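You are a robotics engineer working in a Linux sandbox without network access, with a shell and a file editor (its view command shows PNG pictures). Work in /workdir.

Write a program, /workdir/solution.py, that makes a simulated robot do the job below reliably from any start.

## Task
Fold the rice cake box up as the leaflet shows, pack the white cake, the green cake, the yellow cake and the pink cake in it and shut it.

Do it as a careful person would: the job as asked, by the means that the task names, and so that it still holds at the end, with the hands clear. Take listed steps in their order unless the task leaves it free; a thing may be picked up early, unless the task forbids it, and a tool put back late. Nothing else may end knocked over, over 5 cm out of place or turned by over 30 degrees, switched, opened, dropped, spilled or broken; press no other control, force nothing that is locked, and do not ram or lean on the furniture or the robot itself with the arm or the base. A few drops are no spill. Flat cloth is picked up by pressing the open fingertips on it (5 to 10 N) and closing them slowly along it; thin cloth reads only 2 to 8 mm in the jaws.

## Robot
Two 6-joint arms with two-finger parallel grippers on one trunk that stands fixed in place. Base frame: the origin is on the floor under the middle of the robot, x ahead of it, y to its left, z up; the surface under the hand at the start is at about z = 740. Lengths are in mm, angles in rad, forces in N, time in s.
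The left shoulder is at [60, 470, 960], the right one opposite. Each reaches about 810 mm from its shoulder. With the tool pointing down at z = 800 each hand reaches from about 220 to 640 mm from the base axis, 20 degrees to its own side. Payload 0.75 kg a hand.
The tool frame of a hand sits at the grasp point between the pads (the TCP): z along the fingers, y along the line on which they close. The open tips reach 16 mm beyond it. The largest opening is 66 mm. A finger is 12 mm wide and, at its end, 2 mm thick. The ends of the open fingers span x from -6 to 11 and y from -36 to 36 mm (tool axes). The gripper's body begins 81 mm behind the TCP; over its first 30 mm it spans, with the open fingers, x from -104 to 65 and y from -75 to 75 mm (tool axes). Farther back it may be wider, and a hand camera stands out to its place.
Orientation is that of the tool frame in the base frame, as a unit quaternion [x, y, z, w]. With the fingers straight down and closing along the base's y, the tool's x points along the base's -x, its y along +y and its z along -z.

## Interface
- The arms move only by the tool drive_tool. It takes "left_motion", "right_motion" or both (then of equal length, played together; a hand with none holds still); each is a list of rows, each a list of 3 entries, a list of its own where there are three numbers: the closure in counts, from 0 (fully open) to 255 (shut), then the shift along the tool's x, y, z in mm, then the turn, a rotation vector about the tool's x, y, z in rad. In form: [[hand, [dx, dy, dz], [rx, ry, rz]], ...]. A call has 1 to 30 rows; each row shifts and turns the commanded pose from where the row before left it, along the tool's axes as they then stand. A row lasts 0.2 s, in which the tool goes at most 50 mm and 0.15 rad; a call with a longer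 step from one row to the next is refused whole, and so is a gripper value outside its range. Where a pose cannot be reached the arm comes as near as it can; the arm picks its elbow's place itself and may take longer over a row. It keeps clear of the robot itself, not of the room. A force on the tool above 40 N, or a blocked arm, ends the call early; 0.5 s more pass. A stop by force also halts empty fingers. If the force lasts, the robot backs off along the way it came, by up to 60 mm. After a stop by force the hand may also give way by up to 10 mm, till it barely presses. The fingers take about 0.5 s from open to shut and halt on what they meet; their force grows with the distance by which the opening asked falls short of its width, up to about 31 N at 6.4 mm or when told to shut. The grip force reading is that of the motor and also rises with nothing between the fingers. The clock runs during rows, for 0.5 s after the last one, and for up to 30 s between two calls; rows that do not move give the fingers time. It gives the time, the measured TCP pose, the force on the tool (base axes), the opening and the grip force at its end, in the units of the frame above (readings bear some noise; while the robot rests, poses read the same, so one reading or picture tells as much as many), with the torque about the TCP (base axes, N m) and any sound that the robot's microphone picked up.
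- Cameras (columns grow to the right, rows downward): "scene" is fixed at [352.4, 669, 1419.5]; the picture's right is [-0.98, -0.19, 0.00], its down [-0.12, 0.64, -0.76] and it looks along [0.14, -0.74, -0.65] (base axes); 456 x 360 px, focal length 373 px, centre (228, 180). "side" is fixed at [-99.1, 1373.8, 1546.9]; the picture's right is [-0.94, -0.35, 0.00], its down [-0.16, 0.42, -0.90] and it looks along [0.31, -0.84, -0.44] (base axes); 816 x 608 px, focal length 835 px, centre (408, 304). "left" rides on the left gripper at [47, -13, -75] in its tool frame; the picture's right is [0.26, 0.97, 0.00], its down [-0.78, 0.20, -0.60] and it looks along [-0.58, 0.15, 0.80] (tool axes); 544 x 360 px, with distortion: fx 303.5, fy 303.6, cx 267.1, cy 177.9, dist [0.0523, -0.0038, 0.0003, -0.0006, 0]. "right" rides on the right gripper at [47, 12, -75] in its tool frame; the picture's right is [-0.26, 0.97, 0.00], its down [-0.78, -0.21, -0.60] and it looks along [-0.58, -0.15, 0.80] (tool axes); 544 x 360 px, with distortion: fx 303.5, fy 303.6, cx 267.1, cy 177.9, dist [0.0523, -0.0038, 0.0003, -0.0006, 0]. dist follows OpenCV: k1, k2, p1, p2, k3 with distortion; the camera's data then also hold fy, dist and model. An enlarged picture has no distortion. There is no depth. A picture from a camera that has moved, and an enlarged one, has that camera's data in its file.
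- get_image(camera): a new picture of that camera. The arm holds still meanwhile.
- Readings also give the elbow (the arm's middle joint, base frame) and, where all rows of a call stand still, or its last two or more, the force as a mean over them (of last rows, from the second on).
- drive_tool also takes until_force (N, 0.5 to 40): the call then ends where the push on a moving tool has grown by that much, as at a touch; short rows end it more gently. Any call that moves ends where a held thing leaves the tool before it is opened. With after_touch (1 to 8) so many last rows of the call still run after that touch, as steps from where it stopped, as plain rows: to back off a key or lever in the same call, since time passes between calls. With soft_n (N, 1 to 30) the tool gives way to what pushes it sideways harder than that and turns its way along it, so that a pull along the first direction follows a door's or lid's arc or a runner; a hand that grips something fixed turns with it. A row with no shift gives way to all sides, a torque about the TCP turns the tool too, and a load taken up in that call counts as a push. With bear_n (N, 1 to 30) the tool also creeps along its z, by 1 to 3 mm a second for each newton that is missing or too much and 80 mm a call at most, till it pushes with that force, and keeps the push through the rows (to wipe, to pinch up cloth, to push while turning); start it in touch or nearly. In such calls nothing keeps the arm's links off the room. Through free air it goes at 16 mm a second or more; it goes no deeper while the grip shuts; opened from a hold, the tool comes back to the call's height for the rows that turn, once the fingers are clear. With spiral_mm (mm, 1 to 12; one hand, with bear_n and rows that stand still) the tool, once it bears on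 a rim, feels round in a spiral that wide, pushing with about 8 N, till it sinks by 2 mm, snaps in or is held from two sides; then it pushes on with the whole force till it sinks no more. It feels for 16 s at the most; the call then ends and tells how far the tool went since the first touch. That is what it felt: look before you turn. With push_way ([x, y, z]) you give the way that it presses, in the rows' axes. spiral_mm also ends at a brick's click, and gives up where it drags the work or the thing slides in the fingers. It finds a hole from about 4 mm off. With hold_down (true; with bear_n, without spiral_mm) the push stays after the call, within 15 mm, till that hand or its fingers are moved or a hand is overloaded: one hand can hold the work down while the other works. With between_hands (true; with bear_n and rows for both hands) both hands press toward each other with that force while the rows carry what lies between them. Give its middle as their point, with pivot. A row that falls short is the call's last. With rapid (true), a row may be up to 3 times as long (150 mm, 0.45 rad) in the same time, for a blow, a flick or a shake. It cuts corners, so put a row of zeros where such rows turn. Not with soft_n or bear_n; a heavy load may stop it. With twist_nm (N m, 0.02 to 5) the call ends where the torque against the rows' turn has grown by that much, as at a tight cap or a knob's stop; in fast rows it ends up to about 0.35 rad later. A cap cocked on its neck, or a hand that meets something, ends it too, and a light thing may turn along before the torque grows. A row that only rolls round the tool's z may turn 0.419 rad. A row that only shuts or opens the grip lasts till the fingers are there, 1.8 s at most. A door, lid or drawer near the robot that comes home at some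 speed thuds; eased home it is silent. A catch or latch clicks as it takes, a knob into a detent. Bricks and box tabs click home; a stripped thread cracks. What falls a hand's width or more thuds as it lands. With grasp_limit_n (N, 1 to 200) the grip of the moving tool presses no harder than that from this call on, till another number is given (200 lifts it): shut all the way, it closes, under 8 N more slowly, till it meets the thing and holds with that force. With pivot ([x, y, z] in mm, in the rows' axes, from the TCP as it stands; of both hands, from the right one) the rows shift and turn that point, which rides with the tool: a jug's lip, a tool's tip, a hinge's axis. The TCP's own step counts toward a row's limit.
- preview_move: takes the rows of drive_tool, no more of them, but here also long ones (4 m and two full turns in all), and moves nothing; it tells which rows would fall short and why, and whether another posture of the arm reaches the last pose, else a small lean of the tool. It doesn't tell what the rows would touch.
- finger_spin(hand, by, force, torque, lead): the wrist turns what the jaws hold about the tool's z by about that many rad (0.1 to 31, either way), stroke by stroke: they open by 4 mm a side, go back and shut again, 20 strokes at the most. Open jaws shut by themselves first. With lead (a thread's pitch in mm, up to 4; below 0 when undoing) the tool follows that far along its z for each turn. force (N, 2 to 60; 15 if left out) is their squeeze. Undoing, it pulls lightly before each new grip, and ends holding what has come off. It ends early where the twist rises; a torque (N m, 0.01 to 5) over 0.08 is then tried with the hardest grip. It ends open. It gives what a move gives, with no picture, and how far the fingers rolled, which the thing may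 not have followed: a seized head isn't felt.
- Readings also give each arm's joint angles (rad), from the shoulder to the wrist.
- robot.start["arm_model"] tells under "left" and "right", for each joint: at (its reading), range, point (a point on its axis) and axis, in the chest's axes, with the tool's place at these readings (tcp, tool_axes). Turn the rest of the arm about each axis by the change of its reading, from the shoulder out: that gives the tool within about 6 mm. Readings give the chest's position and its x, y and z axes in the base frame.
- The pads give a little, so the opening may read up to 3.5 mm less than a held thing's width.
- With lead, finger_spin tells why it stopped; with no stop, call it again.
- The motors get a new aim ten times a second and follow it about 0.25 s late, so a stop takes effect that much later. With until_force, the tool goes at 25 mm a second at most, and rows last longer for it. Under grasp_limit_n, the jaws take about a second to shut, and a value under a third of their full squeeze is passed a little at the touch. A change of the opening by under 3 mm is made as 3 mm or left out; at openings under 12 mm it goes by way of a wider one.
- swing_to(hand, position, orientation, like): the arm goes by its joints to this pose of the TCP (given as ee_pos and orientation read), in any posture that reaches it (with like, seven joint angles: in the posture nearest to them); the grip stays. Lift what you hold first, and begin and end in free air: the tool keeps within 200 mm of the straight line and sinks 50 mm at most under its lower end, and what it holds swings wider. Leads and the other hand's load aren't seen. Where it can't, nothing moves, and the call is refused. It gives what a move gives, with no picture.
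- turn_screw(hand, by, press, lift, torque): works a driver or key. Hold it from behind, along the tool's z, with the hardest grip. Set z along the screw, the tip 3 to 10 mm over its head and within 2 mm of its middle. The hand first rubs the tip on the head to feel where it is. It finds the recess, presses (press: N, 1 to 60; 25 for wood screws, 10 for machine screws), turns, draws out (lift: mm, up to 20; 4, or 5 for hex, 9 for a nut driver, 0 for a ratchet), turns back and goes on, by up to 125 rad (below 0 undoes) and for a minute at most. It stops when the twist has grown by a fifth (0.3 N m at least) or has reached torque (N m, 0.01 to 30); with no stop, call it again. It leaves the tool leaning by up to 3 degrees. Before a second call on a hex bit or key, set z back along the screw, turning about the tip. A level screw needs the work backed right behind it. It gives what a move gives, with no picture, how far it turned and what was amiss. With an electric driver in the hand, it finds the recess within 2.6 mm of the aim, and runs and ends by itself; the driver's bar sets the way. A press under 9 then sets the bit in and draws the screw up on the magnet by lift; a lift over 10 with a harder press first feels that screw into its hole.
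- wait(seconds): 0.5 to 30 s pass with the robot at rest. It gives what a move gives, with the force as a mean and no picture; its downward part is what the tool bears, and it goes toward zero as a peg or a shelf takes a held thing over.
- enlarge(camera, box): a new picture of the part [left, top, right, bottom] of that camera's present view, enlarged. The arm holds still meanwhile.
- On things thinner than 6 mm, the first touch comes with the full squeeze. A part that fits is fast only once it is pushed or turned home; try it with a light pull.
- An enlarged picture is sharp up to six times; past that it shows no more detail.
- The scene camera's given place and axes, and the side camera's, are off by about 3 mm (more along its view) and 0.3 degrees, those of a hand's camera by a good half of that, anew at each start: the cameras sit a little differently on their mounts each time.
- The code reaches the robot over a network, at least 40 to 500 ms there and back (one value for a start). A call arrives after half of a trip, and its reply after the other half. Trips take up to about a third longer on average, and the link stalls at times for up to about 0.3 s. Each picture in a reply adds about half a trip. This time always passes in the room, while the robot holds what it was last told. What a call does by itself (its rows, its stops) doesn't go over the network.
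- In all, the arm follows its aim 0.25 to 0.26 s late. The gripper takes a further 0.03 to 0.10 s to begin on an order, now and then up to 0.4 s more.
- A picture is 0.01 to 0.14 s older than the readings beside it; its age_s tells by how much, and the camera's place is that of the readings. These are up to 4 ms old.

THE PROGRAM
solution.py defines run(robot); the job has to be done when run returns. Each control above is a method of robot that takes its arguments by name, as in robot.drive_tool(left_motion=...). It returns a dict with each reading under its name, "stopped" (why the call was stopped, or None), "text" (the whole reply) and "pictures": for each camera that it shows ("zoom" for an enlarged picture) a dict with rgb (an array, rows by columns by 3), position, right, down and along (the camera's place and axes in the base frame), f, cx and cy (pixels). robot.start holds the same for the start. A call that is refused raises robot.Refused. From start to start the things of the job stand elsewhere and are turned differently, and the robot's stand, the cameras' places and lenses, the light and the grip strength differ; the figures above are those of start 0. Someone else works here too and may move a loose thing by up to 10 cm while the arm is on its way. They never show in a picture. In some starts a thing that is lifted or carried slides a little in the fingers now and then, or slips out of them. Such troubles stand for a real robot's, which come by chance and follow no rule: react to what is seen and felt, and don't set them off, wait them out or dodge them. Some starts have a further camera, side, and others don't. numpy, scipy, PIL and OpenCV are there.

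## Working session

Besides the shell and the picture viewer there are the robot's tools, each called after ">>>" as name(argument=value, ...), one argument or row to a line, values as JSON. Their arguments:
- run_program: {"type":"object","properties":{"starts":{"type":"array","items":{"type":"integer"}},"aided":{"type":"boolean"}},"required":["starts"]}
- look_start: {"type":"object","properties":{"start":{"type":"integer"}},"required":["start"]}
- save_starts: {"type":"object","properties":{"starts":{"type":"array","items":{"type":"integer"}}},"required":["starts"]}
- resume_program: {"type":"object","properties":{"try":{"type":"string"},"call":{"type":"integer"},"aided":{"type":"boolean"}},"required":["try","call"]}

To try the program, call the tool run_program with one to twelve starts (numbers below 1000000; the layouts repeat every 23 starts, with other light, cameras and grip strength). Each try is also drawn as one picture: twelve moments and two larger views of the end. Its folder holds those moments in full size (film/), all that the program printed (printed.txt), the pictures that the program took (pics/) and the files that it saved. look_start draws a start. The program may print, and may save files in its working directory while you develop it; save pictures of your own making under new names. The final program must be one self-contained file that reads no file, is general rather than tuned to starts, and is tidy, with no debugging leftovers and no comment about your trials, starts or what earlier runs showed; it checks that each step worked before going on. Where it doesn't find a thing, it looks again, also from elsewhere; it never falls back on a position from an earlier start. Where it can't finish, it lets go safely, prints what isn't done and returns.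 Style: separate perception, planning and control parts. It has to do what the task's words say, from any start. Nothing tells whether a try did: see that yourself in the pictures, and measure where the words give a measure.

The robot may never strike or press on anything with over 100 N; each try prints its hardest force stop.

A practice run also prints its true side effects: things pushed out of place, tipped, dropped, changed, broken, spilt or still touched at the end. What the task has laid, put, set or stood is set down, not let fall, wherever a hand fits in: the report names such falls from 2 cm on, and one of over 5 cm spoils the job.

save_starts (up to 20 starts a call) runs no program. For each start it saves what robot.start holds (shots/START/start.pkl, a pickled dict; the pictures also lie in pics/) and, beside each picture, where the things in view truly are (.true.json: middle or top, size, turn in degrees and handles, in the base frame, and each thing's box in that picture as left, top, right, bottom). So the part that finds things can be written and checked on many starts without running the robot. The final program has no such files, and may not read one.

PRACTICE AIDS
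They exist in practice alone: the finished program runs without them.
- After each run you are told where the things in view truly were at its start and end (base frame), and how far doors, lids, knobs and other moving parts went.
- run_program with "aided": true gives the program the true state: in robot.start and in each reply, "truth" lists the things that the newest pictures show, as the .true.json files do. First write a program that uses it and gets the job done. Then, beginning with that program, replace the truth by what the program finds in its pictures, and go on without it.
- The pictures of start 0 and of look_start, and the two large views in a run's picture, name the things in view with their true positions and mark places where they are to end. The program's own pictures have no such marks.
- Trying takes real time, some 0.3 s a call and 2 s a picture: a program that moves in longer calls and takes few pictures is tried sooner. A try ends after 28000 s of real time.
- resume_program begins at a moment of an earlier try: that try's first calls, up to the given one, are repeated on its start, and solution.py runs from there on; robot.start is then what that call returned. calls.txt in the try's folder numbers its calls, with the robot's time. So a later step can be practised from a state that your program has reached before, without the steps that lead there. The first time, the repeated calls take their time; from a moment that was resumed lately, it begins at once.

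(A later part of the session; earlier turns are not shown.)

```bash
cd /workdir; cat dev/exp.py; ls runs | tail -30; cat runs/054_start1/log.txt | cut -c1-230
```

```text
from harness import *
import harness
def start(robot,stage):
    job,_=load(glob.glob('/workdir/runs/'+stage)[0],robot);return job
def zoom(job,hand,sign,tag,half=45):
    """enlarged view of a fingertip; sign is the tool y side"""
    h=job.hands[hand];T=inverse(job.eyes.mounts[hand]);p=apply(T,[0,sign*29,14]);c=vec(267+303.5*p[0]/p[2],178+303.5*p[1]/p[2])
    r=job.link.call('enlarge',camera=hand,box=[int(c[0]-half*1.5),int(c[1]-half),int(c[0]+half*1.5),int(c[1]+half)])
    im=r['pictures']['zoom']['rgb'][...,::-1];cv2.imwrite(f'z{job.link.count:03d}_{tag}.png',np.clip((im/255.)**.6*255,0,255).astype('u1'))
    t=true_angles();return t
def creep(robot):
    job=start(robot,'054_start0/stage02*');name='right side'
    plan=job.approach(partial(Straddle.ways,name));way=plan.way;hand=job.hands['left'];s=Stroke(hand,way);s.seat()
    sign=hand.flip
    zoom(job,'left',sign,'seat')
    span=way.span;s.ask=span-5
    s.push(-4,span+1,s.ask-3.3,11,wait=0,hold=4,steady=True);t=zoom(job,'left',sign,'m4');log(fingers(hand),hand.squeeze,t[name])
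    for l in(-1,2,5,5,8,11,14):
        s.push(l,hand.gap-.3,s.ask-3.3,11,wait=0);t=zoom(job,'left',sign,f'l{l}');log(l,fingers(hand),hand.squeeze,t[name])
        if hand.gap<52: break
    s.leave()
def trial(job,name,S0,S1,leans,press=23,l0=-4,tag=''):
    plan=job.approach(partial(Straddle.ways,name));way=plan.way;hand=job.hands[next(iter(way.keys))];s=Stroke(hand,way);s.press=press;s.seat()
    span=way.span;s.ask=span-5
    s.push(l0,span+1,s.ask-3.3,S0,wait=0,hold=4,steady=True)
    for i,l in enumerate(leans):
        g=hand.gap;s.push(l,g-.2,s.ask-3.3,S1[i] if np.ndim(S1) else S1,wait=0)
        if hand.gap<g-4: break
    log('TRIAL',tag,name,S0,S1,' '.join(s.trace));s.leave();job.tracker.loosen(5,2);job.see([{name:(a,7)} for a in(0,10,20)])
def squeezes(robot):
    job=start(robot,'054_start0/stage02*');name='right side'
    for S in(5,7,25,18,14):
        trial(job,name,S,S,(0,2,4,6,8,10,12))
    trial(job,name,8,(10,12,14,16,18,18,18,18,18),(0,3,6,9,12,15,18,22,26))
def raw(way,lean,span,gap,press,share):
    half=span/2*way.crease.ray(lean);return way.aim(lean,span,gap)._replace(load=pressing(press,-share*half))
def trial2(job,name,S0,S1,leans,l1=-6,press=28,share=-.6,pics=False,press2=24):
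    plan=job.approach(partial(Straddle.ways,name));way=plan.way;hand=job.hands[next(iter(way.keys))];s=Stroke(hand,way);s.press=16;s.seat()
    span=way.span;s.ask=span-5
    s.push(-4,span+1,s.ask-3.3,S0,wait=0,hold=4,steady=True)
    if pics: zoom(job,hand.name,hand.flip,'closed',30)
    hand.go(raw(way,l1,hand.gap,s.ask,press,share),ramp=4,hold=2);log('dug',fingers(hand),hand.squeeze)
    if pics: zoom(job,hand.name,hand.flip,'dug',30)
    s.press=press2
    for i,l in enumerate(leans):
        g=hand.gap;s.push(l,g-.2,s.ask-3.3,S1[i] if np.ndim(S1) else S1,wait=0)
        if pics and i<1: zoom(job,hand.name,hand.flip,f'l{l}',30)
        if hand.gap<g-4: break
    log('TRIAL',name,S0,S1,l1,press,share,' '.join(s.trace));s.leave();job.tracker.loosen(5,2);job.see([{name:(a,7)} for a in(0,10,20)])
def dig(robot):
    job=start(robot,'054_start0/stage02*');name='right side'
    trial2(job,name,6,9,(1,5,8,10,12),pics=True)
    trial2(job,name,6,13,(1,5,8,10,12),l1=-8,press=30,share=-.8,pics=True)
    trial2(job,name,6,11,(1,5,8,11,14,18,22),l1=-8,press=30,share=-.8)
def trial3(job,name,S0,S1,leans,want=30,pics=False):
    plan=job.approach(partial(Straddle.ways,name));way=plan.way;hand=job.hands[next(iter(way.keys))];s=Stroke(hand,way);s.press=21;s.seat()
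    span=way.span;s.ask=span-5
    for n,l in enumerate((-4,-3,-2.2,-1.5)):
        s.push(l,span+1,s.ask-3.3,S0,wait=0,hold=2 if n else 4,steady=True)
        if hand.gap<span+.3: break
    for i,l in enumerate(leans):
        g=hand.gap;s.push(l,g-.2,s.ask-3.3,S1[i] if np.ndim(S1) else S1,wait=0);s.press+=np.clip(want-hand.force[2],-8,8)
        s.trace[-1]+=f'({s.press:.0f})'
        if pics: zoom(job,hand.name,hand.flip,f'B{l}',50);zoom(job,hand.name,-hand.flip,f'A{l}',50)
        if hand.gap<g-4: break
    log('TRIAL',name,S0,S1,want,' '.join(s.trace));s.leave();job.tracker.loosen(5,2);job.see([{name:(a,7)} for a in(0,10,20)])
def hard(robot):
    job=start(robot,'054_start0/stage02*');name='right side'
    trial3(job,name,9,(9,9,12,14,14,14,14),(-1,1,3,6,9,11,12),pics=True)
    trial3(job,name,9,(9,9,14,18,18,18,18),(-1,1,3,6,9,11,12),want=33)
    trial3(job,name,9,(9,9,12,12,12,12,12,12,12,12),(-1,1,3,6,9,12,15,18,22,26))
def side_zoom(job,point,tag,half=14):
    pic=job.side_pic;c=pic.project(point)
    r=job.link.call('enlarge',camera='right',box=[int(c[0]-half*1.5),int(c[1]-half),int(c[0]+half*1.5),int(c[1]+half)])
    im=r['pictures']['zoom']['rgb'][::-1,::-1,::-1];cv2.imwrite(f'z{job.link.count:03d}_{tag}.png',np.clip((im/255.)**.6*255,0,255).astype('u1'))
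    return true_angles()
turn4=frame(turn(UP,180),(0,0,0))
def watch(robot):
    job=start(robot,'054_start0/stage02*');name='right side'
    plan=job.approach(partial(Straddle.ways,name));way=plan.way;hand=job.hands['left'];s=Stroke(hand,way);s.seat()
    tgt=apply(job.tracker.box,(0,-136,6));aim=viewpoint(turn4@job.eyes.mounts['right'] if 0 else job.eyes.mounts['right']@turn4,apply(job.tracker.box,(60,-335,195)),tgt);m=job.planner.reach('right',[aim],np.eye(4)[None],Posture(1,1));log('margin',m[0],m[1],aim.tip);assert m[0][0]>5;job.travel(job.hands['right'],aim)
    job.side_pic=job.eyes.picture('right');cv2.imwrite('whole.png',job.side_pic.rgb[...,::-1])
    span=way.span;s.ask=span-5
    for n,l in enumerate((-4,-3,-2.2,-1.5)):
        s.push(l,span+1,s.ask-3.3,11,wait=0,hold=2 if n else 4,steady=True)
        if hand.gap<span+.3: break
    t=side_zoom(job,tgt,'shut',22)
    for l in(-1,2,5,7,8.5,10,11.5,13):
        s.push(l,hand.gap-.2,s.ask-3.3,13,wait=0);s.press+=np.clip(25-hand.force[2],-8,8);t=side_zoom(job,tgt,f'l{l}',22);log(l,fingers(hand),hand.squeeze,t[name])
        if hand.gap<52: break
    s.leave()
def watch2(robot):
    job=start(robot,'054_start0/stage02*');name='right side'
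    plan=job.approach(partial(Straddle.ways,name));way=plan.way;hand=job.hands['left'];s=Stroke(hand,way);s.seat()
    tgt=apply(job.tracker.box,(0,-136,6));aim=viewpoint(job.eyes.mounts['right']@turn4,apply(job.tracker.box,(60,-335,195)),tgt);job.travel(job.hands['right'],aim)
    job.side_pic=job.eyes.picture('right')
    span=way.span;s.ask=span-5
    for n,l in enumerate((-4,-3,-2.2,-1.5)):
        s.push(l,span+1,s.ask-3.3,11,wait=0,hold=2 if n else 4,steady=True)
        if hand.gap<span+.3: break
    t=side_zoom(job,tgt,'shut',12)
    def shot(tag): t=side_zoom(job,tgt,tag,12);log(tag,fingers(hand),hand.squeeze,t[name],job.link.reading['time_s'])
    s.push(0,hand.gap-.2,s.ask-3.3,13,wait=0);s.press+=8
    s.push(5,hand.gap-.2,s.ask-3.3,13,wait=0);shot('l5')
    for i in range(3): job.link.call('wait',seconds=4);shot(f'wait{i}')
    s.push(-1,hand.gap,s.ask-3.3,13,wait=0);shot('back')
    s.push(5,hand.gap,s.ask-3.3,13,wait=0);shot('l5b')
    s.push(-1,hand.gap,s.ask-3.3,13,wait=0);shot('back2')
    s.push(5,hand.gap,s.ask-3.3,13,wait=0);shot('l5c')
    s.leave()
def moved(robot):
    job=start(robot,'054_start0/stage02*');name='right side'
    r=job.link.call('enlarge',camera='side',box=[380,220,640,410]);cv2.imwrite('zside.png',r['pictures']['zoom']['rgb'][...,::-1])
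    p=place_of(job.tracker.box);job.slide(np.linspace(p,p+(65,70,0),6))
    trial3(job,name,9,(9,9,12,12,12,12,12,12,12,12),(-1,1,3,6,9,12,15,18,22,26),want=25)
def trial4(job,name,S,leans,want=26,again=False):
    plan=job.approach(partial(Straddle.ways,name));way=plan.way;hand=job.hands[next(iter(way.keys))];s=Stroke(hand,way);s.press=21;s.seat()
    span=way.span;s.ask=span-5
    for n,l in enumerate((-4,-3,-2.2,-1.5)):
        s.push(l,span+1,s.ask-3.3,11,wait=0,hold=2 if n else 4,steady=True)
        if hand.gap<span+.3: break
    s.push(0,hand.gap,s.ask,11,wait=0);s.press+=np.clip(want-hand.force[2],-8,12)
    s.push(1,hand.gap,s.ask-3.3,S,wait=0,hold=4)
    for i,l in enumerate(leans):
        g=hand.gap;s.lean=l;hand.go(way.aim(l,g-.2,s.ask,s.press),spin=.149,ramp=12,**(dict(grasp_limit_n=S) if again else {}));s.press+=np.clip(want-hand.force[2],-8,8)
        s.trace.append(f'{l:.0f}:{hand.gap:.1f}/{hand.squeeze:.0f}/{hand.force[2]:.0f}')
        if hand.gap<g-4: break
    log('TRIAL',name,S,want,' '.join(s.trace));s.leave();job.tracker.loosen(5,2);job.see([{name:(a,7)} for a in(0,10,20)])
def quiet(robot):
    job=start(robot,'054_start0/stage02*');name='right side'
    trial4(job,name,15,(4,7,9,11,13,15,18,21,24,27,30))

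def rapid_rows(hand,aims,**opt):
    rows=[]
    for aim in aims:
        servo=hand.servo
        q, load = hand.readings(aim), carried(aim, hand.frame).load
        lead = np.clip(servo.lead + 3 * (q - servo.q), -FRICTION, FRICTION)
        tool, points, directions = hand.arm.chain(q + hand.tracker.state[Tracker.OFFSET[hand.name]])
        torque = np.cross(directions, apply(tool, TIP) - points) @ load[:3] + directions @ load[3:]
        move = inverse(servo.command) @ hand.arm.forward(q + lead - hand.sag + torque / STIFFNESS)
        shift, spin = capped(move[:3, 3], 149), capped(rotvec_of(move[:3, :3]), 0.449)
        rows.append([int(round(np.clip(255 * (1 - aim.gap / OPEN), 0, 255))), shift.tolist(), spin.tolist()])
        hand.servo=Servo(q, lead, servo.command @ frame(rotation(spin), shift), aim.gap, load)
    r=hand.link.call('drive_tool',**{hand.name+'_motion':rows},**opt)
    if r['stopped']: hand.servo=hand.at_rest(hand.servo.gap)
def sweep(job,name,leans,rapid,S=11,press=23):
    plan=job.approach(partial(Straddle.ways,name));way=plan.way;hand=job.hands[next(iter(way.keys))];s=Stroke(hand,way);s.press=press;s.seat()
    span=way.span;s.ask=span-5
    for n,l in enumerate((-4,-3,-2.2,-1.5)):
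        s.push(l,span+1,s.ask-3.3,S,wait=0,hold=2 if n else 4,steady=True)
        if hand.gap<span+1.5: break
    g=hand.gap;s.ask-=3.3
    rapid_rows(hand,[way.aim(l,g-1.5*(max(l,0)/30)**2,s.ask,press) for l in leans],grasp_limit_n=S,**({'rapid':True} if rapid else {}))
    s.lean=leans[-1];log('SWEEP',name,leans,rapid,' '.join(s.trace),'->',fingers(hand),hand.squeeze)
    job.eyes.picture(hand.name);log('true',true_angles()[name])
    s.leave();job.tracker.loosen(5,2);job.see([{name:(a,7)} for a in(0,10,20)])
    return job.angles[name]>2
def sweeps(robot):
    job=start(robot,'054_start0/stage02*');name='right side'
    for leans,rapid in(((4,12,20,28),False),((4,12,20,28),False),((12,28),True),((12,28),True),((21,30),True)):
        if sweep(job,name,leans,rapid): break

class Var(Straddle):
    yaw=pitch=shift=0.0
    def __init__(s,hand,crease,angle,yaw=0,pitch=0,shift=0,flip=None):
        s.yaw,s.pitch,s.shift=yaw,pitch,shift
        if flip: s.flips=(flip,)
        Straddle.__init__(s,hand,crease,angle)
        s.keys={hand:s.keys[hand][:3]}
    def aim(s,lean,span,gap,press=0.0,share=1.0):
        a=Straddle.aim(s,lean,span,gap,press,share);c=s.crease
        stand=c.hinge-s.depth*c.out+CARD/2*UP;t=np.cross(UP,c.out)
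        T=frame(np.eye(3),s.shift*t+5.5*abs(sind(s.pitch))*UP)@about(turn(UP,s.yaw)@turn(c.ray(lean),s.pitch),stand)
        b=carried(a,T);arm=apply(T,stand)-b.tip
        low=-np.sign(s.pitch)*5.5*cosd(s.pitch)*t if abs(s.pitch)>2 else 0*t
        return b._replace(load=pressing(press,(0.4 if lean<0 else share)*arm+low))
def variant(job,name,hand='left',S=11,leans=(3,6,8,10,12),wobble=None,most=17,**k):
    ways=[Var(hand,Straddle.CREASES[name],0.0,**k)]
    plan=job.planner.choose(ways,job.tracker.box)
    if plan.margin<0: log('VAR',k,'out of reach',plan.margin);return
    job.reach_for(plan,[hand]);way=plan.way;h=job.hands[hand];s=Stroke(h,way);s.seat()
    span=way.span/cosd(way.yaw);s.ask=span-5
    for n,l in enumerate((-4,-3,-2.2,-1.5)):
        s.push(l,span+1,s.ask-3.3,wobble[0] if wobble else S,wait=0,hold=2 if n else 4,steady=True)
        if h.gap<span+1.5: break
    out=[]
    def true():
        job.eyes.picture(hand);return true_angles()[name]
    out.append(fingers(h).split(' F')[0])
    for l,y,p in (wobble[1] if wobble else ()):
        way.yaw,way.pitch=y,p;s.push(l,h.gap-.2,s.ask-3.3,wobble[0],wait=0);T=inverse(h.frame)@h.tool;b=apply(T,[0,h.flip*h.gap/2,16]);out.append(f'({l},{y},{p})g{h.gap:.0f}/{h.squeeze:.0f}/F{h.force[2]:.0f}/B{b[0]:.0f},{b[2]:.1f}={true():.1f}')
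    for l in leans:
        g=h.gap;s.push(l,g-.2,s.ask-3.3,S,wait=0);t=true();out.append(f'{l}:g{h.gap:.0f}/{h.squeeze:.0f}/F{h.force[2]:.0f}={t:.1f}')
        if h.gap<g-4 or t>most: break
    log('VAR',hand,h.flip,k,' '.join(out))
    s.leave();job.tracker.loosen(5,2);job.see([{name:(a,5)} for a in(0,8)])
def variants(robot):
    job=start(robot,'054_start0/stage02*');name='right side'
    for k in(dict(),dict(flip=1),dict(yaw=7),dict(yaw=-7),dict(pitch=15),dict(pitch=-15),dict(shift=50),dict(shift=-50),dict(hand='right')):
        try: variant(job,name,**k)
        except Stopped: job.free_hands();job.see()
    for sg in(1,-1):
        for y in (6,-6):
            try: variant(job,name,yaw=y,wobble=(5,[(-3,y,sg*18),(-3,-y,sg*18),(-3,-y,0),(-3,0,0)]))
            except Stopped: job.free_hands();job.see()

def ears(robot):
    job=start(robot,'054_start0/stage02*');name='right side'
    for k in(dict(pitch=-8),dict(pitch=8),dict(pitch=-28,S=7),dict(pitch=28,S=7),dict(pitch=-15,S=7)):
        try: variant(job,name,leans=(-1,2,5,8,10,12,14,16),**k)
        except Stopped: job.free_hands();job.see()
    name='right back ear';Straddle.CREASES[name]=Crease(78.2,-108,U,56.3)
    for S in(7,7):
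        variant(job,name,S=S,leans=(0,3,6,9,12,15,18,22,26,30),most=40)

def walks(robot):
    job=start(robot,'054_start0/stage02*');name='right side'
    for y0,p,y1,S in((-3,-18,7,5),(3,18,-7,5),(-3,-18,10,4),(3,18,-10,4),(0,-18,7,7),(-5,-18,5,5)):
        try: variant(job,name,yaw=y0,leans=(3,6,9,12),most=15.5,wobble=(S,[(0,y0,0),(-1,y0,p),(-1,y1,p),(-1,y1,0)]))
        except Stopped: job.free_hands();job.see()
        if job.angles[name]>2: break

def hit(job,name,mode,S,short,press=23,l0=-4,leans=(6,9,12,15)):
    ways=[Var('left',Straddle.CREASES[name],0.0)]
    plan=job.planner.choose(ways,job.tracker.box);job.reach_for(plan,['left']);way=plan.way;h=job.hands['left'];s=Stroke(h,way);s.press=press;s.seat()
    span=way.span;out=[]
    def true():
        job.eyes.picture('left');return true_angles()[name]
    if mode=='hit':
        s.push(l0,span+2,OPEN,S,wait=0,hold=1,steady=True)
        s.push(l0,span+1,span-short,S,wait=0,hold=3,steady=True);out.append(f'g{h.gap:.0f}/{h.squeeze:.0f}={true():.1f}')
    elif mode=='during':
        s.push(l0,span+2,OPEN,S,wait=0,hold=1,steady=True)
        h.ask(span-short);s.ask=span-short
        h.go(*[way.aim(l,span,s.ask,press) for l in(-4,-3.5,-3,-2,0,3)],spin=.149,ramp=12,grasp_limit_n=S);out.append(f'g{h.gap:.0f}/{h.squeeze:.0f}={true():.1f}')
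    for l in leans:
        g=h.gap;s.push(l,g-.2,s.ask-(3.3 if S<100 else 0),S,wait=0);t=true();out.append(f'{l}:g{h.gap:.0f}/{h.squeeze:.0f}/F{h.force[2]:.0f}={t:.1f}')
        if t<3 or t>17: break
    log('VAR',mode,S,short,press,l0,' '.join(out))
    s.leave();job.tracker.loosen(5,2);job.see([{name:(a,5)} for a in(0,8)])
def hits(robot):
    job=start(robot,'054_start0/stage02*');name='right side'
    for a in(('hit',200,4),('hit',200,5,28),('hit',200,6,30,-3),('hit',200,3.5,20,-5),('during',200,4),('during',11,9),('during',200,5,28),('hit',3,9,16),('hit',2,9,12)):
        try: hit(job,name,*a)
        except Stopped: job.free_hands();job.see()
        if job.angles[name]>2: break
    p=place_of(job.tracker.box)
    name='right back ear';Straddle.CREASES[name]=Crease(78.2,-108,U,56.3)
    job.slide(np.linspace(p,p+(-10,110,10),8))
    for S in(7,7):
        variant(job,name,S=S,leans=(0,3,6,9,12,15,18,22,26,30),most=40)
045_start1
046_start1
047_start1
048_start1
049_start1
050_start1
051_start1
051_start2
051_start3
051_start4
052_start1
053_start1
054_start0
054_start1
054_start10
054_start7
055_start0
056_start0
057_start0
058_start0
059_start0
060_start0
061_start0
062_start0
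063_start0
064_start0
065_start0
066_start0
067_start0
068_start0
0 ===== 0 finding the blank t=0 cpu=0
0 look SCSI 464/572 [379 185 8.8]
4 look lSC 362/464 [379 186 8.8] err[0.0 1.0 -0.0]
8 look lSC 292/384 [381 186 8.8] err[2.0 1.0 -0.0]
11 look lSC 356/462 [382 186 8.8] err[3.0 1.0 -0.0]
16 look lSC 342/411 [382 186 8.8] err[3.0 1.0 -0.0]
20 look lSC 298/388 [382 186 8.8] err[3.0 1.0 -0.0]
25 look rSC 422/504 [381 186 8.7] err[2.0 1.0 -0.0]
29 look rSC 396/453 [381 185 8.7] err[2.0 -0.0 -0.0]
33 look rSC 321/468 [381 185 8.7] err[2.0 0.0 -0.0]
36 look rSC 306/430 [381 185 8.7] err[2.0 0.0 -0.0]
40 look rSC 398/476 [380 185 8.7] err[1.0 0.0 -0.0]
42 cake yellow 12 450 397 -247 y0 f12 s0.72 err 2 -10 0 y-2 t0
42 cake green 12 450 478 -130 y12 f12 s0.76 err 1 -1 0 y-2 t0
49 cake white 2 200 490 -224 y6 f12 s0.74 err 0 -0 0 y0 t0
49 cake green 2 200 478 -128 y15 f12 s0.76 err 2 2 0 y1 t0
49 cake yellow 2 200 394 -238 y3 f12 s0.85 err -0 -0 0 y1 t0
49 cake pink 2 200 362 -164 y9 f12 s0.83 err 0 0 0 y-1 t0
49 ===== 1 raising the left side t=168 cpu=10
49 reach Straddle m=22 l+1+1
53 look lr 337/360 [381 185 8.5] err[2.0 -0.0 -0.0]
56 seated 0 d=11 A/B [-2.4 77 2.1] [-1.3 142 -0.7] gap 65.3 F [0.9 -1.5 23.7] q [27, 25, 122, 8, 33, 35]
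58 pry 20 -4:60/9/31 12:49/0/24
61 look lr 334/356,334/356 [383 187 8.4] err[2.0 -0.0 -1.0]
61 reach Straddle m=22 l+1+1
64 look lr 328/331 [383 187 8.4] err[2.0 -0.0 -1.0]
67 seated 1 d=11 A/B [-1.3 76 1.7] [0.2 141 -1.1] gap 65.3 F [4.0 -2.5 23.3] q [27, 25, 122, 7, 33, 35]
72 pry 50 -4:58/9/29 12:57/9/28 22:56/6/28 30:55/8/27 38:54/5/29
75 look lr 326/354,326/354 [392 183 11.5] err[2.0 -0.0 -0.0] sL=19(19)
75 reach Straddle m=22 l+1+1
78 look lr 322/344 [392 183 11.5] err[2.0 0.0 -0.0]
81 seated 19 d=14 A/B [0.8 69 3.1] [2.3 134 -0.6] gap 64.9 F [1.3 -3.4 18.6] q [28, 26, 120, 8, 34, 39]
88 fold 86 -3:58/5/22 6:56/4/23 15:54/5/26 24:52/5/25 33:48/11/26 38:47/6/23 38:47/6/23
91 look lr 310/332,310/332 [396 175 11.7] err[2.0 0.0 -0.0] sL=36(36)
91 reach Straddle m=22 l+1+1
94 look lr 310/347 [396 175 11.7] err[2.0 0.0 -0.0]
97 seated 36 d=21 A/B [2.0 64 2.5] [3.1 130 2.8] gap 65.7 F [2.6 -5.1 18.7] q [30, 28, 115, 3, 39, 46]
105 STOP stopped in row 2 (left hand): the held thing left the tool; the commanded pose is now the measured one [[1.0, 1.0, 4.0], [0.0, 0.0, -1.0]]
106 fold 148 0:60/6/17 9:55/4/22 18:48/1/23 27:36/0/28 36:26/0/24 38:17/0/26 38:13/9/23 38:11/6/19
109 look lr 292/321,258/328,265/329 [401 163 12.1] err[2.0 0.0 -1.0] sL=76(75) feL=-2(-1) beL=-7(-1)
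109 reach Straddle m=22 l+1+1
112 look lr 292/344 [401 163 12.2] err[2.0 0.0 -1.0] beL=-5(-1)
115 seated 76 d=49 A/B [2.0 37 2.0] [2.7 100 2.0] gap 63.8 F [3.1 -3.3 14.6] q [34, 31, 107, 3, 42, 50]
122 fold 159 0:55/3/15 9:48/4/21 18:39/5/18 26:33/11/28 26:26/6/17 26:24/9/23 26:24/7/18
125 look lr 325/345,326/345 [406 149 13.2] err[1.0 -0.0 -1.0] sL=86(86) feL=-10(-9) beL=-8(-9)
125 ===== 2 raising the right side t=282 cpu=17
125 reach Straddle m=17 l-1+1
128 look lr 278/290 [406 149 13.2] err[1.0 -0.0 -1.0]
131 seated -0 d=11 A/B [-0.2 -77 3.0] [0.5 -141 0.3] gap 64.0 F [3.6 -2.5 31] q [47, 61, 48, 4, 75, 65]
134 pry 20 -4:60/9/28 12:59/9/16 22:44/0/15
137 look lr 278/298,278/298 [407 149 12.9] err[2.0 0.0 -0.0] sR=3(4)
137 reach Straddle m=17 l-1+1
140 look lr 278/302 [407 149 12.9] err[2.0 0.0 -0.0]
143 seated 3 d=11 A/B [-1.7 -77 1.6] [-1.0 -141 -1.2] gap 63.6 F [0.0 1.5 27.5] q [47, 61, 48, 4, 75, 65]
148 pry 20 -3:58/6/17 12:57/9/15 22:56/5/14 30:54/6/13 38:38/0/9
151 look lr 266/298,266/298 [407 156 11.4] err[2.0 1.0 -1.0] sR=16(17)
151 reach Straddle m=22 l-1+1
154 look lr 261/275 [407 156 11.5] err[2.0 1.0 -1.0]
157 seated 16 d=14 A/B [0.5 -74 2.7] [1.0 -138 -0.2] gap 63.6 F [-1.1 3.4 25.6] q [47, 59, 52, 4, 73, 63]
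165 fold 85 -3:59/4/18 6:58/6/14 15:56/7/14 24:54/6/15 33:51/4/18 38:47/6/13 38:47/5/15 38:47/5/13
168 look lr 290/341,290/342,289/340 [406 164 9.5] err[2.0 1.0 -1.0] sR=34(35)
168 reach Straddle m=22 l-1+1
171 look lr 250/280 [406 164 9.6] err[2.0 1.0 -0.0]
174 seated 34 d=20 A/B [-0.1 -63 1.7] [1.1 -129 2.4] gap 65.9 F [1.7 1.2 26.7] q [45, 52, 66, 5, 63, 59]
183 fold 144 0:63/5/17 9:59/5/16 18:48/3/14 27:38/0/13 36:29/0/19 38:20/0/21 38:13/7/21 38:13/8/23 38:13/8/23
186 look lr 281/350,233/326,229/325 [405 183 7.9] err[2.0 0.0 -0.0] sR=72(77) feR=-4(-1) beR=-2(-1)
186 reach Straddle m=22 l-1+1
189 look lr 319/367 [405 183 7.9] err[2.0 0.0 -0.0] sR=76(77) feR=-4(-1)
192 seated 76 d=49 A/B [0.1 -37 2.7] [0.9 -102 3.1] gap 64.5 F [-2.1 5.2 25.0] q [43, 45, 80, 5, 57, 55]
198 fold 161 0:55/2/16 9:49/5/12 18:40/3/9 26:32/1/10 26:25/5/11 26:23/5/10
201 look lr 283/338,252/333 [405 209 5.9] err[2.0 0.0 -0.0] sR=79(79) feR=-5(-1)
201 reach Straddle m=22 l-1+1
204 look lr 319/375 [406 209 5.9] err[3.0 0.0 -0.0] feR=-5(-1)
207 seated 79 d=51 A/B [-0.9 -37 3.0] [-0.5 -102 3.9] gap 64.9 F [1.2 1.2 20.9] q [41, 42, 86, 5, 53, 50]
212 fold 161 0:55/1/11 9:48/6/8 18:42/3/10 26:32/2/7 26:24/4/8
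215 look lr 322/403,311/398 [407 238 2.8] err[3.0 1.0 -0.0] feR=-5(-1)
215 ===== 3 folding in the left front ear t=421 cpu=24
215 route [407 238 2.8] -> [407 266 14.8] 3 3s
215 reach Slide m=22 l+1+1
218 look lr 364/428 [407 238 2.8] err[3.0 1.0 -0.0] feR=-5(-1)
226 look lr 354/426 [416 266 2.3] err[2.0 0.0 -1.0] feR=-5(-1)
226 route [416 266 2.3] -> [388 238 8.3] 3 2s
226 reach Slide m=22 l+1+1
229 look lr 357/424 [416 266 2.4] err[2.0 0.0 -1.0] feR=-6(-1)
237 look lr 365/426 [389 235 5.5] err[2.0 1.0 -1.0] feR=-5(-1)
237 reach EarRoll m=18 l+1+1
241 look lr 295/380 [389 235 5.5] err[2.0 1.0 -0.0] feR=-5(-1)
244 gripped l A/B [-122 96 29.8] [-122 94 30.0] gap 1.9 F [2.4 0.3 1.8] q [31, 7, 145, 16, 26, -158] 32.9
250 look lr 288/382,304/386,155/359 [409 260 20.2] err[2.0 0.0 0.0] feL=57(76)
250 reach EarRoll m=22 l+1+1
253 look lr 314/390 [409 260 20.3] err[2.0 -0.0 0.0] feL=57(76)
256 gripped l A/B [-105 53 34] [-104 51 34] gap 1.9 F [-0.8 0.1 2.9] q [36, 12, 134, 11, 30, -69] 32.7
262 look lr 355/384,332/379,332/379 [412 266 22.6] err[1.0 0.0 -0.0] feL=86(86) feR=-5(-1)
262 ===== 4 folding in the right front ear t=502 cpu=34
262 reach EarRoll m=22 l+1+1
265 look lr 361/428 [413 266 22.6] err[2.0 0.0 -0.0] feR=-5(-1)
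268 gripped l A/B [-124 -95 27.9] [-124 -93 28.3] gap 1.9 F [-2.5 2.6 4.3] q [50, 39, 87, 1, 67, 84] 32.6
274 look lr 296/350,274/350,276/348 [419 263 20.1] err[2.0 0.0 0.0] feR=82(82)
274 ===== 5 folding in the left back ear t=526 cpu=36
274 reach EarRoll m=22 l-1+1
277 look lr 340/382 [419 263 20.1] err[2.0 0.0 0.0]
280 gripped l A/B [118 95 26.6] [118 93 26.8] gap 1.9 F [-4.0 2.4 1.3] q [6, 33, 98, 12, 49, 33] 33.4
286 look lr 335/404,314/402,312/412 [400 276 5.2] err[2.0 0.0 -1.0] beL=77(76)
286 reach EarRoll m=22 l+1+1
290 look lr 312/376 [400 276 5.2] err[2.0 0.0 -1.0]
293 gripped l A/B [89 46 34] [87 45 35] gap 1.9 F [-2.5 1.6 0.5] q [14, 32, 98, 12, 50, 121] 32.4
299 look lr 296/373,264/365,296/373 [392 285 -0.7] err[2.0 0.0 -1.0] beL=85(85)
299 ===== 6 folding in the right back ear t=576 cpu=39
299 reach EarRoll m=22 l-1+1
303 look lr 320/386 [392 285 -0.7] err[2.0 -0.0 -1.0]
306 gripped l A/B [122 -93 28.0] [122 -91 28.4] gap 1.9 F [-3.2 2.1 1.1] q [33, 54, 58, -5, 77, -142] 33.1
312 look lr 284/337,265/332,268/334 [382 276 6.2] err[2.0 -0.0 0.0] beR=80(80)
312 ===== 7 locking the front wall t=606 cpu=41
312 route [382 276 6.2] -> [340 150 42] 10 1s
312 reach Slide m=22 l+1+1
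315 look lr 370/414 [382 276 6.2] err[2.0 -0.0 0.0]
323 LOST lr 32/376 [342 148 43] err[6.0 -9.0 23.0]
325 look lrSCSI 761/956 [337 157 19.5] err[1.0 0.0 -0.0]
325 route [337 157 19.5] -> [351 143 44] 5 1s
325 reach Slide m=22 l+1+1
328 look lr 344/421 [337 157 19.6] err[1.0 0.0 -0.0]
336 LOST lr 37/378 [355 146 42] err[11.0 2.0 20.0]
338 look lrSCSI 746/938 [346 144 22.3] err[2.0 0.0 0.0]
338 route [346 144 22.3] -> [346 158 40] 4 2s
338 reach Slide m=22 l+1+1
341 look lr 344/405 [346 144 22.2] err[2.0 0.0 0.0]
349 LOST lr 40/376 [347 160 39] err[-1.0 -2.0 16.0]
351 look lrSCSI 759/980 [350 162 22.7] err[2.0 0.0 -0.0]
351 route [350 162 22.7] -> [350 148 41] 4 2s
351 reach Slide m=22 l+1+1
354 look lr 352/416 [350 162 22.7] err[2.0 0.0 -0.0]
362 look lr 240/397 [347 141 26.2] err[2.0 -0.0 0.0] sL=83(83)
362 GIVEN UP there is no place within reach to work on the box
```

View /workdir/start0/pics/000_scene.png

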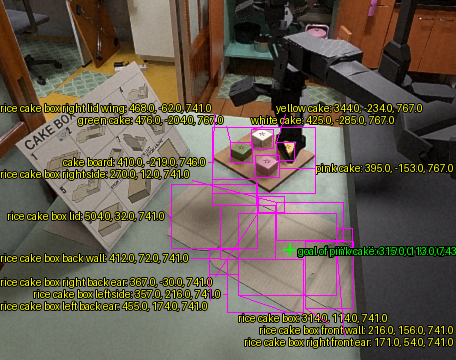

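```bash
cd /workdir; ls *.png t/*.png 2>/dev/null | head -30; ls runs/00*/ | head -60; cat runs/054_start10/log.txt | cut -c1-200 | sed -n '17,200p'
```

```text
runs/003_start2/:
calls.txt
film
film.png
pics
printed.txt
solution.py

runs/004_start2/:
calls.txt
film
film.png
pics
printed.txt
solution.py

runs/005_start0/:
calls.txt
film
film.png
pics
printed.txt
solution.py

runs/006_start10/:
calls.txt
film
film.png
log.txt
pics
printed.txt
rec.pkl
solution.py

runs/007_start14/:
cal.pkl
cal2.pkl
calls.txt
film
film.png
log.txt
pics
printed.txt
rec.pkl
solution.py

runs/008_start14/:
calls.txt
film
film.png
log.txt
model.pkl
pics
printed.txt
rec.pkl
solution.py

runs/009_start14/:
calls.txt
film
43 cake pink 2 200 399 -105 y57 f12 s0.86 err 3 4 0 y0 t0
43 ===== 1 raising the left side t=131 cpu=10
43 reach Straddle m=22 l+1+1
47 look lr 379/397 [404 294 25.0] err[-1.0 -1.0 -0.0]
50 seated 0 d=11 A/B [-1.6 75 3.3] [0.0 140 0.1] gap 65.3 F [3.3 -4.7 23.9] q [14, 21, 131, 3, 27, 32]
55 STOP stopped in row 3 (left hand): the force on the tool passed its limit at 40 N (the readings are from after the stop); the commanded pose is now the mea [[4.0, -1.0, 2.0], [-1.0, -1.0, 0.0]]
60 look lr 348/360,348/360,254/354,272/367 [409 295 26.0] err[-1.0 -1.0 0.0] sL=15(15)
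60 reach Straddle m=22 l+1+1
63 look lr 369/380 [409 295 26.1] err[-1.0 -1.0 0.0]
66 seated 15 d=13 A/B [-0.0 70 2.7] [1.9 135 -0.5] gap 65.3 F [-1.6 -1.7 19.6] q [14, 21, 129, 3, 27, 34]
74 fold 78 -3:61/8/22 6:59/9/23 15:58/8/23 24:55/7/27 33:53/6/26 38:51/6/23 38:51/7/22 38:51/7/21
77 look lr 356/370,358/370 [411 294 26.0] err[-1.0 -1.0 0.0] sL=37(37)
77 reach Straddle m=22 l+1+1
80 look lr 358/370 [412 294 26.0] err[-0.0 -1.0 -0.0]
83 seated 37 d=22 A/B [2.8 63 3.2] [3.4 129 3.3] gap 65.8 F [-1.5 0.5 23.8] q [17, 23, 126, -3, 31, 42]
90 fold 147 0:60/4/20 9:52/4/20 18:43/0/30 27:33/0/26 36:22/0/25 38:15/6/25 38:13/9/21
93 look lr 350/373,333/378,315/377 [417 286 26.3] err[-0.0 -1.0 0.0] sL=73(73) feL=-3(-0) beL=-6(-0)
93 reach Straddle m=22 l+1+1
96 look lr 344/376 [417 286 26.4] err[-0.0 -1.0 0.0] beL=-5(-0)
99 seated 73 d=47 A/B [1.4 37 2.6] [2.1 102 2.4] gap 64.3 F [-1.3 -0.0 14.7] q [21, 25, 121, -2, 34, 46]
107 fold 157 0:55/2/14 9:48/6/18 18:40/1/21 26:35/6/26 26:28/6/19 26:26/10/27 26:24/7/17 26:24/6/17
110 look lr 364/382,364/382 [421 278 27.1] err[-1.0 -1.0 0.0] sL=85(85) feL=-7(-7) beL=-8(-7)
110 ===== 2 raising the right side t=224 cpu=16
110 reach Straddle m=22 l-1+1
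113 look lr 324/364 [422 278 27.2] err[-0.0 -1.0 0.0]
116 seated -0 d=11 A/B [-0.2 -76 3.5] [0.3 -140 0.2] gap 63.9 F [-1.1 4.5 31] q [36, 47, 75, -2, 60, 63]
119 pry 20 -4:58/9/26 12:56/9/14 22:45/0/12
122 look lr 366/410,366/410 [422 279 26.2] err[-1.0 -2.0 0.0] sR=1(2)
122 reach Straddle m=22 l-1+1
125 look lr 340/392 [422 279 26.2] err[-1.0 -2.0 0.0]
128 seated 1 d=11 A/B [-1.5 -79 2.6] [-1.5 -143 -0.2] gap 63.9 F [2.8 -1.7 29.4] q [36, 47, 76, -2, 59, 62]
131 pry 20 -4:58/6/28 12:56/8/14 22:43/0/14
134 look lr 368/410,368/410 [422 284 24.5] err[-0.0 -1.0 0.0]
134 reach Straddle m=22 l-1+1
137 look lr 329/376 [422 284 24.5] err[-0.0 -1.0 0.0]
140 seated 3 d=11 A/B [-1.5 -76 3.5] [-0.7 -139 0.1] gap 63.7 F [-3.9 10.5 33] q [36, 46, 78, -2, 59, 61]
144 pry 20 -3:58/5/21 12:56/7/15 22:56/5/14 30:40/0/12
147 look lr 363/410,363/410 [422 284 24.2] err[-1.0 -1.0 0.0] sR=8(10)
147 reach Straddle m=22 l-1+1
150 look lr 320/374 [422 284 24.2] err[-1.0 -1.0 0.0]
153 seated 8 d=11 A/B [0.7 -77 2.9] [1.5 -141 -0.0] gap 64.2 F [2.3 1.0 29.4] q [36, 46, 78, -3, 58, 61]
158 pry 50 -3:57/5/19 12:56/6/14 22:54/6/14 30:52/4/11 38:45/8/15
161 look lr 359/395,359/395 [419 293 22.4] err[-1.0 -1.0 0.0] sR=19(22)
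161 reach Straddle m=22 l-1+1
164 look lr 322/372 [419 292 22.4] err[-1.0 -2.0 0.0]
167 seated 19 d=14 A/B [-0.3 -73 3.1] [-0.3 -138 0.3] gap 64.8 F [1.5 0.2 28.9] q [36, 44, 82, -3, 56, 58]
175 fold 88 -3:58/8/21 6:56/4/13 15:54/7/13 24:51/6/15 33:48/5/14 38:46/5/23 38:46/5/24 38:46/6/22
178 look lr 345/409,341/410 [417 299 22.2] err[-1.0 -1.0 0.0] sR=37(40)
178 reach Straddle m=22 l-1+1
181 look lr 314/350 [418 299 22.2] err[-0.0 -1.0 0.0]
184 seated 37 d=22 A/B [0.9 -65 3.0] [1.2 -130 3.7] gap 65.5 F [1.5 1.3 30] q [34, 41, 89, -1, 50, 54]
190 fold 147 0:56/4/24 9:49/0/15 18:40/0/15 27:31/0/17 36:21/0/28 38:13/6/22
193 look lr 356/416,320/426,311/398 [412 318 20.8] err[-1.0 -1.0 -0.0] sR=69(69) feR=-2(-1) beR=-3(-1)
193 reach Straddle m=22 l-1+1
196 look lr 386/438 [413 318 20.9] err[-0.0 -1.0 -0.0]
199 seated 70 d=44 A/B [1.7 -42 3.6] [2.1 -107 3.8] gap 64.7 F [1.4 1.3 23.4] q [31, 36, 98, -1, 46, 51]
205 fold 160 0:55/2/13 9:48/1/11 18:40/4/11 26:32/1/10 26:25/1/10 26:21/5/12
208 look lr 344/439,317/437 [406 342 19.4] err[-0.0 -2.0 0.0] sR=76(75) feR=-6(-1)
208 reach Straddle m=22 l-1+1
211 look lr 352/435 [406 342 19.3] err[-0.0 -2.0 0.0] feR=-6(-1)
214 seated 76 d=49 A/B [-2.1 -37 3.3] [-1.8 -102 3.6] gap 65.3 F [-2.1 1.7 27.7] q [28, 33, 104, 0, 43, 46]
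220 fold 160 0:54/3/15 9:49/6/12 18:43/2/8 26:35/0/9 26:26/2/13 26:24/4/14
223 look lr 354/436,344/430 [401 368 18.3] err[-0.0 -2.0 0.0] feR=-9(-1)
223 reach Straddle m=22 l-1+1
226 look lr 352/439 [401 368 18.3] err[-0.0 -2.0 0.0] feR=-9(-1)
229 seated 77 d=50 A/B [0.6 -38 3.7] [0.6 -103 4.1] gap 64.8 F [0.8 0.3 22.1] q [25, 31, 108, -1, 40, 42]
234 fold 160 0:55/2/15 9:48/6/8 18:41/3/10 26:33/1/12 26:24/2/14
237 look lr 328/440,314/438 [397 394 16.5] err[-0.0 -1.0 1.0] sR=79(78) feR=-7(-1)
237 ===== 3 folding in the left front ear t=403 cpu=28
237 route [397 394 16.5] -> [439 366 28.5] 4 2s
237 reach Slide m=22 l+1+1
240 look lr 338/441 [397 394 16.5] err[-0.0 -1.0 1.0] feR=-7(-1)
248 look lr 351/438 [435 365 21.7] err[-0.0 -2.0 -0.0] feR=-7(-1)
248 route [435 365 21.7] -> [435 351 27.7] 2 3s
248 reach Slide m=22 l+1+1
251 look lr 360/445 [435 365 21.7] err[-0.0 -2.0 -0.0] feR=-7(-1)
259 look lr 357/432 [434 352 22.9] err[-0.0 -1.0 -0.0] feR=-7(-1)
259 reach EarRoll m=11 l+1+1
263 look lr 342/396 [433 352 22.8] err[-1.0 -1.0 -0.0] feR=-7(-1)
266 gripped l A/B [-124 94 29.0] [-125 92 29.2] gap 1.9 F [1.8 -1.5 3.4] q [15, 6, 148, 13, 23, -163] 31.3
272 look lr 337/399,316/393,304/380 [439 373 33] err[-1.0 -2.0 0.0] feL=77(77) sR=80(77) feR=-7(-1)
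272 reach EarRoll m=22 l+1+1
275 look lr 346/398 [439 373 33] err[-1.0 -2.0 0.0] feR=-6(-1)
278 gripped l A/B [-90 46 35] [-88 46 35] gap 1.9 F [3.4 -1.2 0.7] q [19, 12, 136, 7, 28, -59] 31.1
284 look lr 306/390,283/386,298/392 [441 381 38] err[-1.0 -1.0 -0.0] sL=82(82) feL=86(86) sR=81(77) feR=-5(-1)
284 ===== 4 folding in the right front ear t=478 cpu=38
284 reach EarRoll m=22 l+1+1
287 look lr 327/450 [441 381 38] err[-1.0 -1.0 -0.0] feR=-5(-1)
290 gripped l A/B [-122 -95 27.6] [-122 -93 27.9] gap 1.9 F [0.2 -2.5 0.9] q [37, 35, 95, -4, 59, 81] 31.2
296 look lr 290/374,272/372,272/370 [454 379 31] err[-1.0 -1.0 0.0] feR=79(80)
296 ===== 5 folding in the left back ear t=501 cpu=39
296 reach EarRoll m=22 l-1+1
299 look lr 317/384 [454 379 31] err[-1.0 -1.0 0.0]
302 gripped l A/B [121 96 28.6] [122 95 28.8] gap 1.9 F [0.3 0.7 4.0] q [-10, 33, 98, 8, 47, 21] 31.1
308 look lr 314/374,298/370,298/378 [441 381 23.8] err[-1.0 -1.0 -0.0] beL=79(79)
308 ===== 6 folding in the right back ear t=522 cpu=41
308 reach EarRoll m=22 l-1+1
311 look lr 338/403 [441 381 23.9] err[-1.0 -1.0 -0.0]
314 gripped l A/B [122 -93 27.9] [122 -91 28.2] gap 1.9 F [-2.6 1.9 1.4] q [17, 57, 51, -10, 79, -139] 31.4
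320 look lr 290/348,274/344,284/344 [438 373 29.6] err[-1.0 -0.0 -0.0] beR=84(80)
320 ===== 7 locking the front wall t=543 cpu=42
320 route [438 373 29.6] -> [354 149 42] 17 1s
320 reach Slide m=22 l+1+1
323 look lr 384/435 [438 372 29.6] err[-1.0 -1.0 -0.0] beR=84(80)
331 look lr 362/434 [367 180 37] err[-2.0 -2.0 0.0] beR=83(79)
331 route [367 180 37] -> [339 152 43] 3 2s
331 reach Slide m=22 l+1+1
334 look lr 376/423 [367 180 37] err[-2.0 -2.0 0.0] beR=83(79)
342 look lr 361/423 [339 152 39] err[-1.0 -2.0 0.0]
342 reach FrontRoll m=11 l+1+1 r+1+1
345 look lr 347/387 [339 152 39] err[-1.0 -2.0 0.0]
348 gripped l A/B [10.8 91 24.9] [10.8 93 24.7] gap 1.9 F [-0.2 4.4 2.2] q [47, 17, 130, 0, 27, 84] 31.1
353 look rSC 243/320 [342 149 39] err[-0.0 -3.0 0.0] tilt1 sL=90(89) feR=77(78)
364 STOP stopped in row 5 (right hand): the held thing left the tool; the commanded pose is now the measured one [[1.0, 0.0, 0.0], [0.0, -1.0, 2.0]]
374 look lr 118/167,110/140,114/160,113/183 [338 155 40] err[-1.0 -3.0 -0.0] F=51(90) T=58(78) I=36(101) feL=86(90) sR=80(89) feR=77(90)
374 reach FrontRoll m=12 l+1+1 r+1+1
379 look lr 278/326 [337 155 40] err[-2.0 -3.0 -0.0] F=51(90) T=58(78) I=36(101) feL=86(90) sR=83(89) feR=77(90)
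382 gripped l A/B [10.2 86 25.0] [10.2 88 25.0] gap 1.9 F [0.6 -0.8 2.0] q [47, 20, 123, -1, 38, 86] 31.6
387 look rSC 190/300 [337 156 39] err[-1.0 -2.0 -1.0] tilt1 F=50(90) T=59(79) I=38(100) feL=86(90) sR=89(89) feR=77(90) beR=80(79)
394   >> heard: click, click
400 look lr 120/160 [338 158 40] err[-1.0 -2.0 -0.0] F=91(90) T=82(80) I=98(99) feR=77(90)
400 ===== 8 raising the left wing t=683 cpu=51
400 reach Straddle m=22 l+1+1
405 look lr 298/334 [339 158 40] err[-0.0 -2.0 -0.0] F=88 feL=87(90) sR=85(89)
408 seated -0 d=16 A/B [223 62 4.2] [224 127 0.5] gap 64.9 F [1.4 -3.4 20.9] q [13, 30, 111, 1, 36, 49]
410 pry 20 -4:56/9/28 12:45/0/25
413 look lr 302/336,302/336 [340 158 39] err[0.0 -1.0 0.0] feL=85(90) sR=85(89)
413 reach Straddle m=22 l+1+1
416 look lr 298/334 [340 157 39] err[0.0 -2.0 0.0] feL=83(90) sR=84(89) beR=82(79)
419 seated 1 d=16 A/B [224 62 4.4] [225 126 0.6] gap 64.1 F [2.2 -3.6 21.6] q [14, 31, 110, 1, 36, 49]
424 pry 50 -4:55/9/33 12:53/10/30 22:52/5/30 30:50/7/31 38:49/7/33
427 look lr 300/336,300/336 [346 152 40] err[0.0 -2.0 0.0] feL=83(90) wL=24(24) sR=84(89) beR=83(79)
427 reach Straddle m=22 l+1+1
430 look lr 300/338 [346 152 40] err[0.0 -2.0 0.0] feL=83(90) sR=84(89) beR=83(79)
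433 seated 24 d=23 A/B [222 58 3.8] [223 123 0.7] gap 65.5 F [0.3 -1.0 25.1] q [14, 32, 108, 0, 38, 52]
441 fold 153 -3:59/7/22 6:56/5/24 15:52/5/24 24:46/7/26 33:36/0/25 38:25/0/22 38:15/0/23 38:10/4/22
444 look lr 284/328,244/333,254/334 [352 148 39] err[1.0 -2.0 0.0] feL=83(90) wL=78(78) sR=84(89) beR=83(79)
444 reach Straddle m=13 l+1+1
447 look lr 300/340 [352 148 39] err[1.0 -2.0 0.0] feL=83(90) sR=84(89) beR=83(79)
450 seated 78 d=44 A/B [223 37 2.9] [223 100 3.1] gap 63.8 F [-0.7 2.3 16.4] q [18, 36, 98, -3, 46, 56]
456 fold 172 0:48/3/16 9:42/5/20 18:36/3/18 26:28/0/24 26:18/0/22 26:11/0/22
459 look lr 286/326,280/326 [356 141 38] err[0.0 -2.0 -0.0] feL=83(90) wL=92(93) sR=84(89) beR=83(79)
459 ===== 9 raising the right wing t=771 cpu=57
459 route [356 141 38] -> [496 197 122] 15 2s
459 reach Slide m=22 l-1+1
462 look lr 270/349 [356 142 38] err[-0.0 -1.0 -0.0] T=84(80) feL=84(90) sR=84(89) feR=79(90) beR=83(79)
465 gripped l A/B [-76 10.1 26.0] [-85 10.1 26.1] gap 8.4 F [-2.2 -3.1 8.7] q [59, 32, 100, -1, 48, 5] 31.4
471 look lr 288/362 [500 208 122] err[-1.0 -2.0 -0.0] T=84(81) feL=85(90) feR=80(90) beR=83(79)
471 reach Straddle m=21 l+1+1
474 look lr 332/362 [500 208 122] err[-1.0 -2.0 -0.0] sR=89(89)
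477 seated 0 d=16 A/B [220 -66 2.1] [219 -132 -0.8] gap 65.2 F [-1.0 1.5 24.7] q [3, 34, 103, 0, 45, -58]
480 pry 20 -4:58/7/23 12:56/9/11 22:41/0/8
483 look lr 328/360,328/360 [505 211 123] err[-0.0 -3.0 0.0] feR=81(90) beR=79(79) wR=4(6)
483 reach Straddle m=22 l+1+1
486 look lr 328/361 [505 211 123] err[-0.0 -3.0 0.0] feL=82
489 seated 4 d=16 A/B [221 -67 2.3] [221 -131 -0.6] gap 64.1 F [0.9 1.8 27.2] q [3, 34, 104, 0, 45, -57]
493 pry 20 -3:57/9/14 12:55/4/12 22:54/5/9 30:42/0/6
496 look lr 326/354,326/354 [505 212 124] err[-0.0 -2.0 -0.0] wR=15(16)
496 reach Straddle m=22 l+1+1
499 look lr 326/360 [505 212 124] err[-0.0 -2.0 -0.0]
502 seated 15 d=21 A/B [221 -60 2.2] [220 -125 -0.7] gap 64.1 F [0.5 4.6 28.0] q [3, 33, 106, 0, 44, -56]
510 fold 104 -3:61/6/20 6:59/6/13 15:57/5/11 24:51/4/9 33:41/0/21 38:36/12/24 38:36/12/21 38:36/13/21
513 look lr 360/388,361/388,360/388 [501 205 127] err[-0.0 -2.0 0.0] wR=29(29)
513 reach Straddle m=22 l+1+1
516 look lr 332/360 [501 205 127] err[0.0 -2.0 0.0] feR=83(90)
519 seated 28 d=24 A/B [222 -59 2.3] [221 -123 -0.3] gap 64.3 F [-0.7 -0.9 29.0] q [5, 30, 111, 0, 41, -51]
527 STOP stopped in row 2 (left hand): the held thing left the tool; the commanded pose is now the measured one [[0.0, -0.0, 4.0], [-0.0, 1.0, 1.0]]
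528 fold 155 -3:59/1/20 6:54/6/13 15:51/4/10 24:43/0/10 33:33/0/27 38:23/0/24 38:14/1/21 38:10/2/20
531 look lr 318/344,282/356,288/357 [499 193 130] err[-1.0 -2.0 -0.0] feR=82(90) wR=82(82)
531 reach Straddle m=22 l+1+1
534 look lr 339/365 [499 193 130] err[-1.0 -2.0 -0.0] feR=83(90)
537 seated 82 d=44 A/B [221 -38 2.1] [221 -102 2.0] gap 64.5 F [-1.4 1.0 22.5] q [10, 27, 118, -2, 36, -41]
544 fold 169 0:46/3/10 9:44/6/7 18:35/2/4 26:25/0/17 26:16/2/19 26:14/9/21 26:14/9/18
547 look lr 322/348,322/348 [495 182 134] err[-0.0 -3.0 0.0] feR=83(90) wR=85(85)
547 reach Straddle m=22 l+1+1
550 look lr 343/364 [495 182 134] err[-0.0 -3.0 0.0] feR=84(90)
553 seated 85 d=44 A/B [221 -39 2.3] [221 -103 2.4] gap 64.2 F [-1.8 -0.6 20.6] q [14, 25, 122, -2, 33, -33]
559 fold 169 0:45/0/10 9:42/4/8 18:33/2/4 26:23/0/22 26:14/2/19 26:14/9/21
562 look lr 296/328,296/328 [491 171 139] err[-0.0 -2.0 0.0] feR=83(90)
562 ===== 10 raising the flap t=945 cpu=67
562 reach Straddle m=8 l+1+1
565 look lr 296/329 [491 171 139] err[-0.0 -2.0 0.0]
568 seated -0 d=16 A/B [262 -1.5 3.9] [327 -1.8 -0.3] gap 64.9 F [-1.9 -2.7 20.0] q [26, 13, 148, 2, 16, 70]
569 STOP stopped in row 5 (left hand): the force on the tool passed its limit at 46 N (the readings are from after the stop); the commanded pose is now the mea [[-1.0, 1.0, 8.0], [0.0, -1.0, 0.0]]
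```

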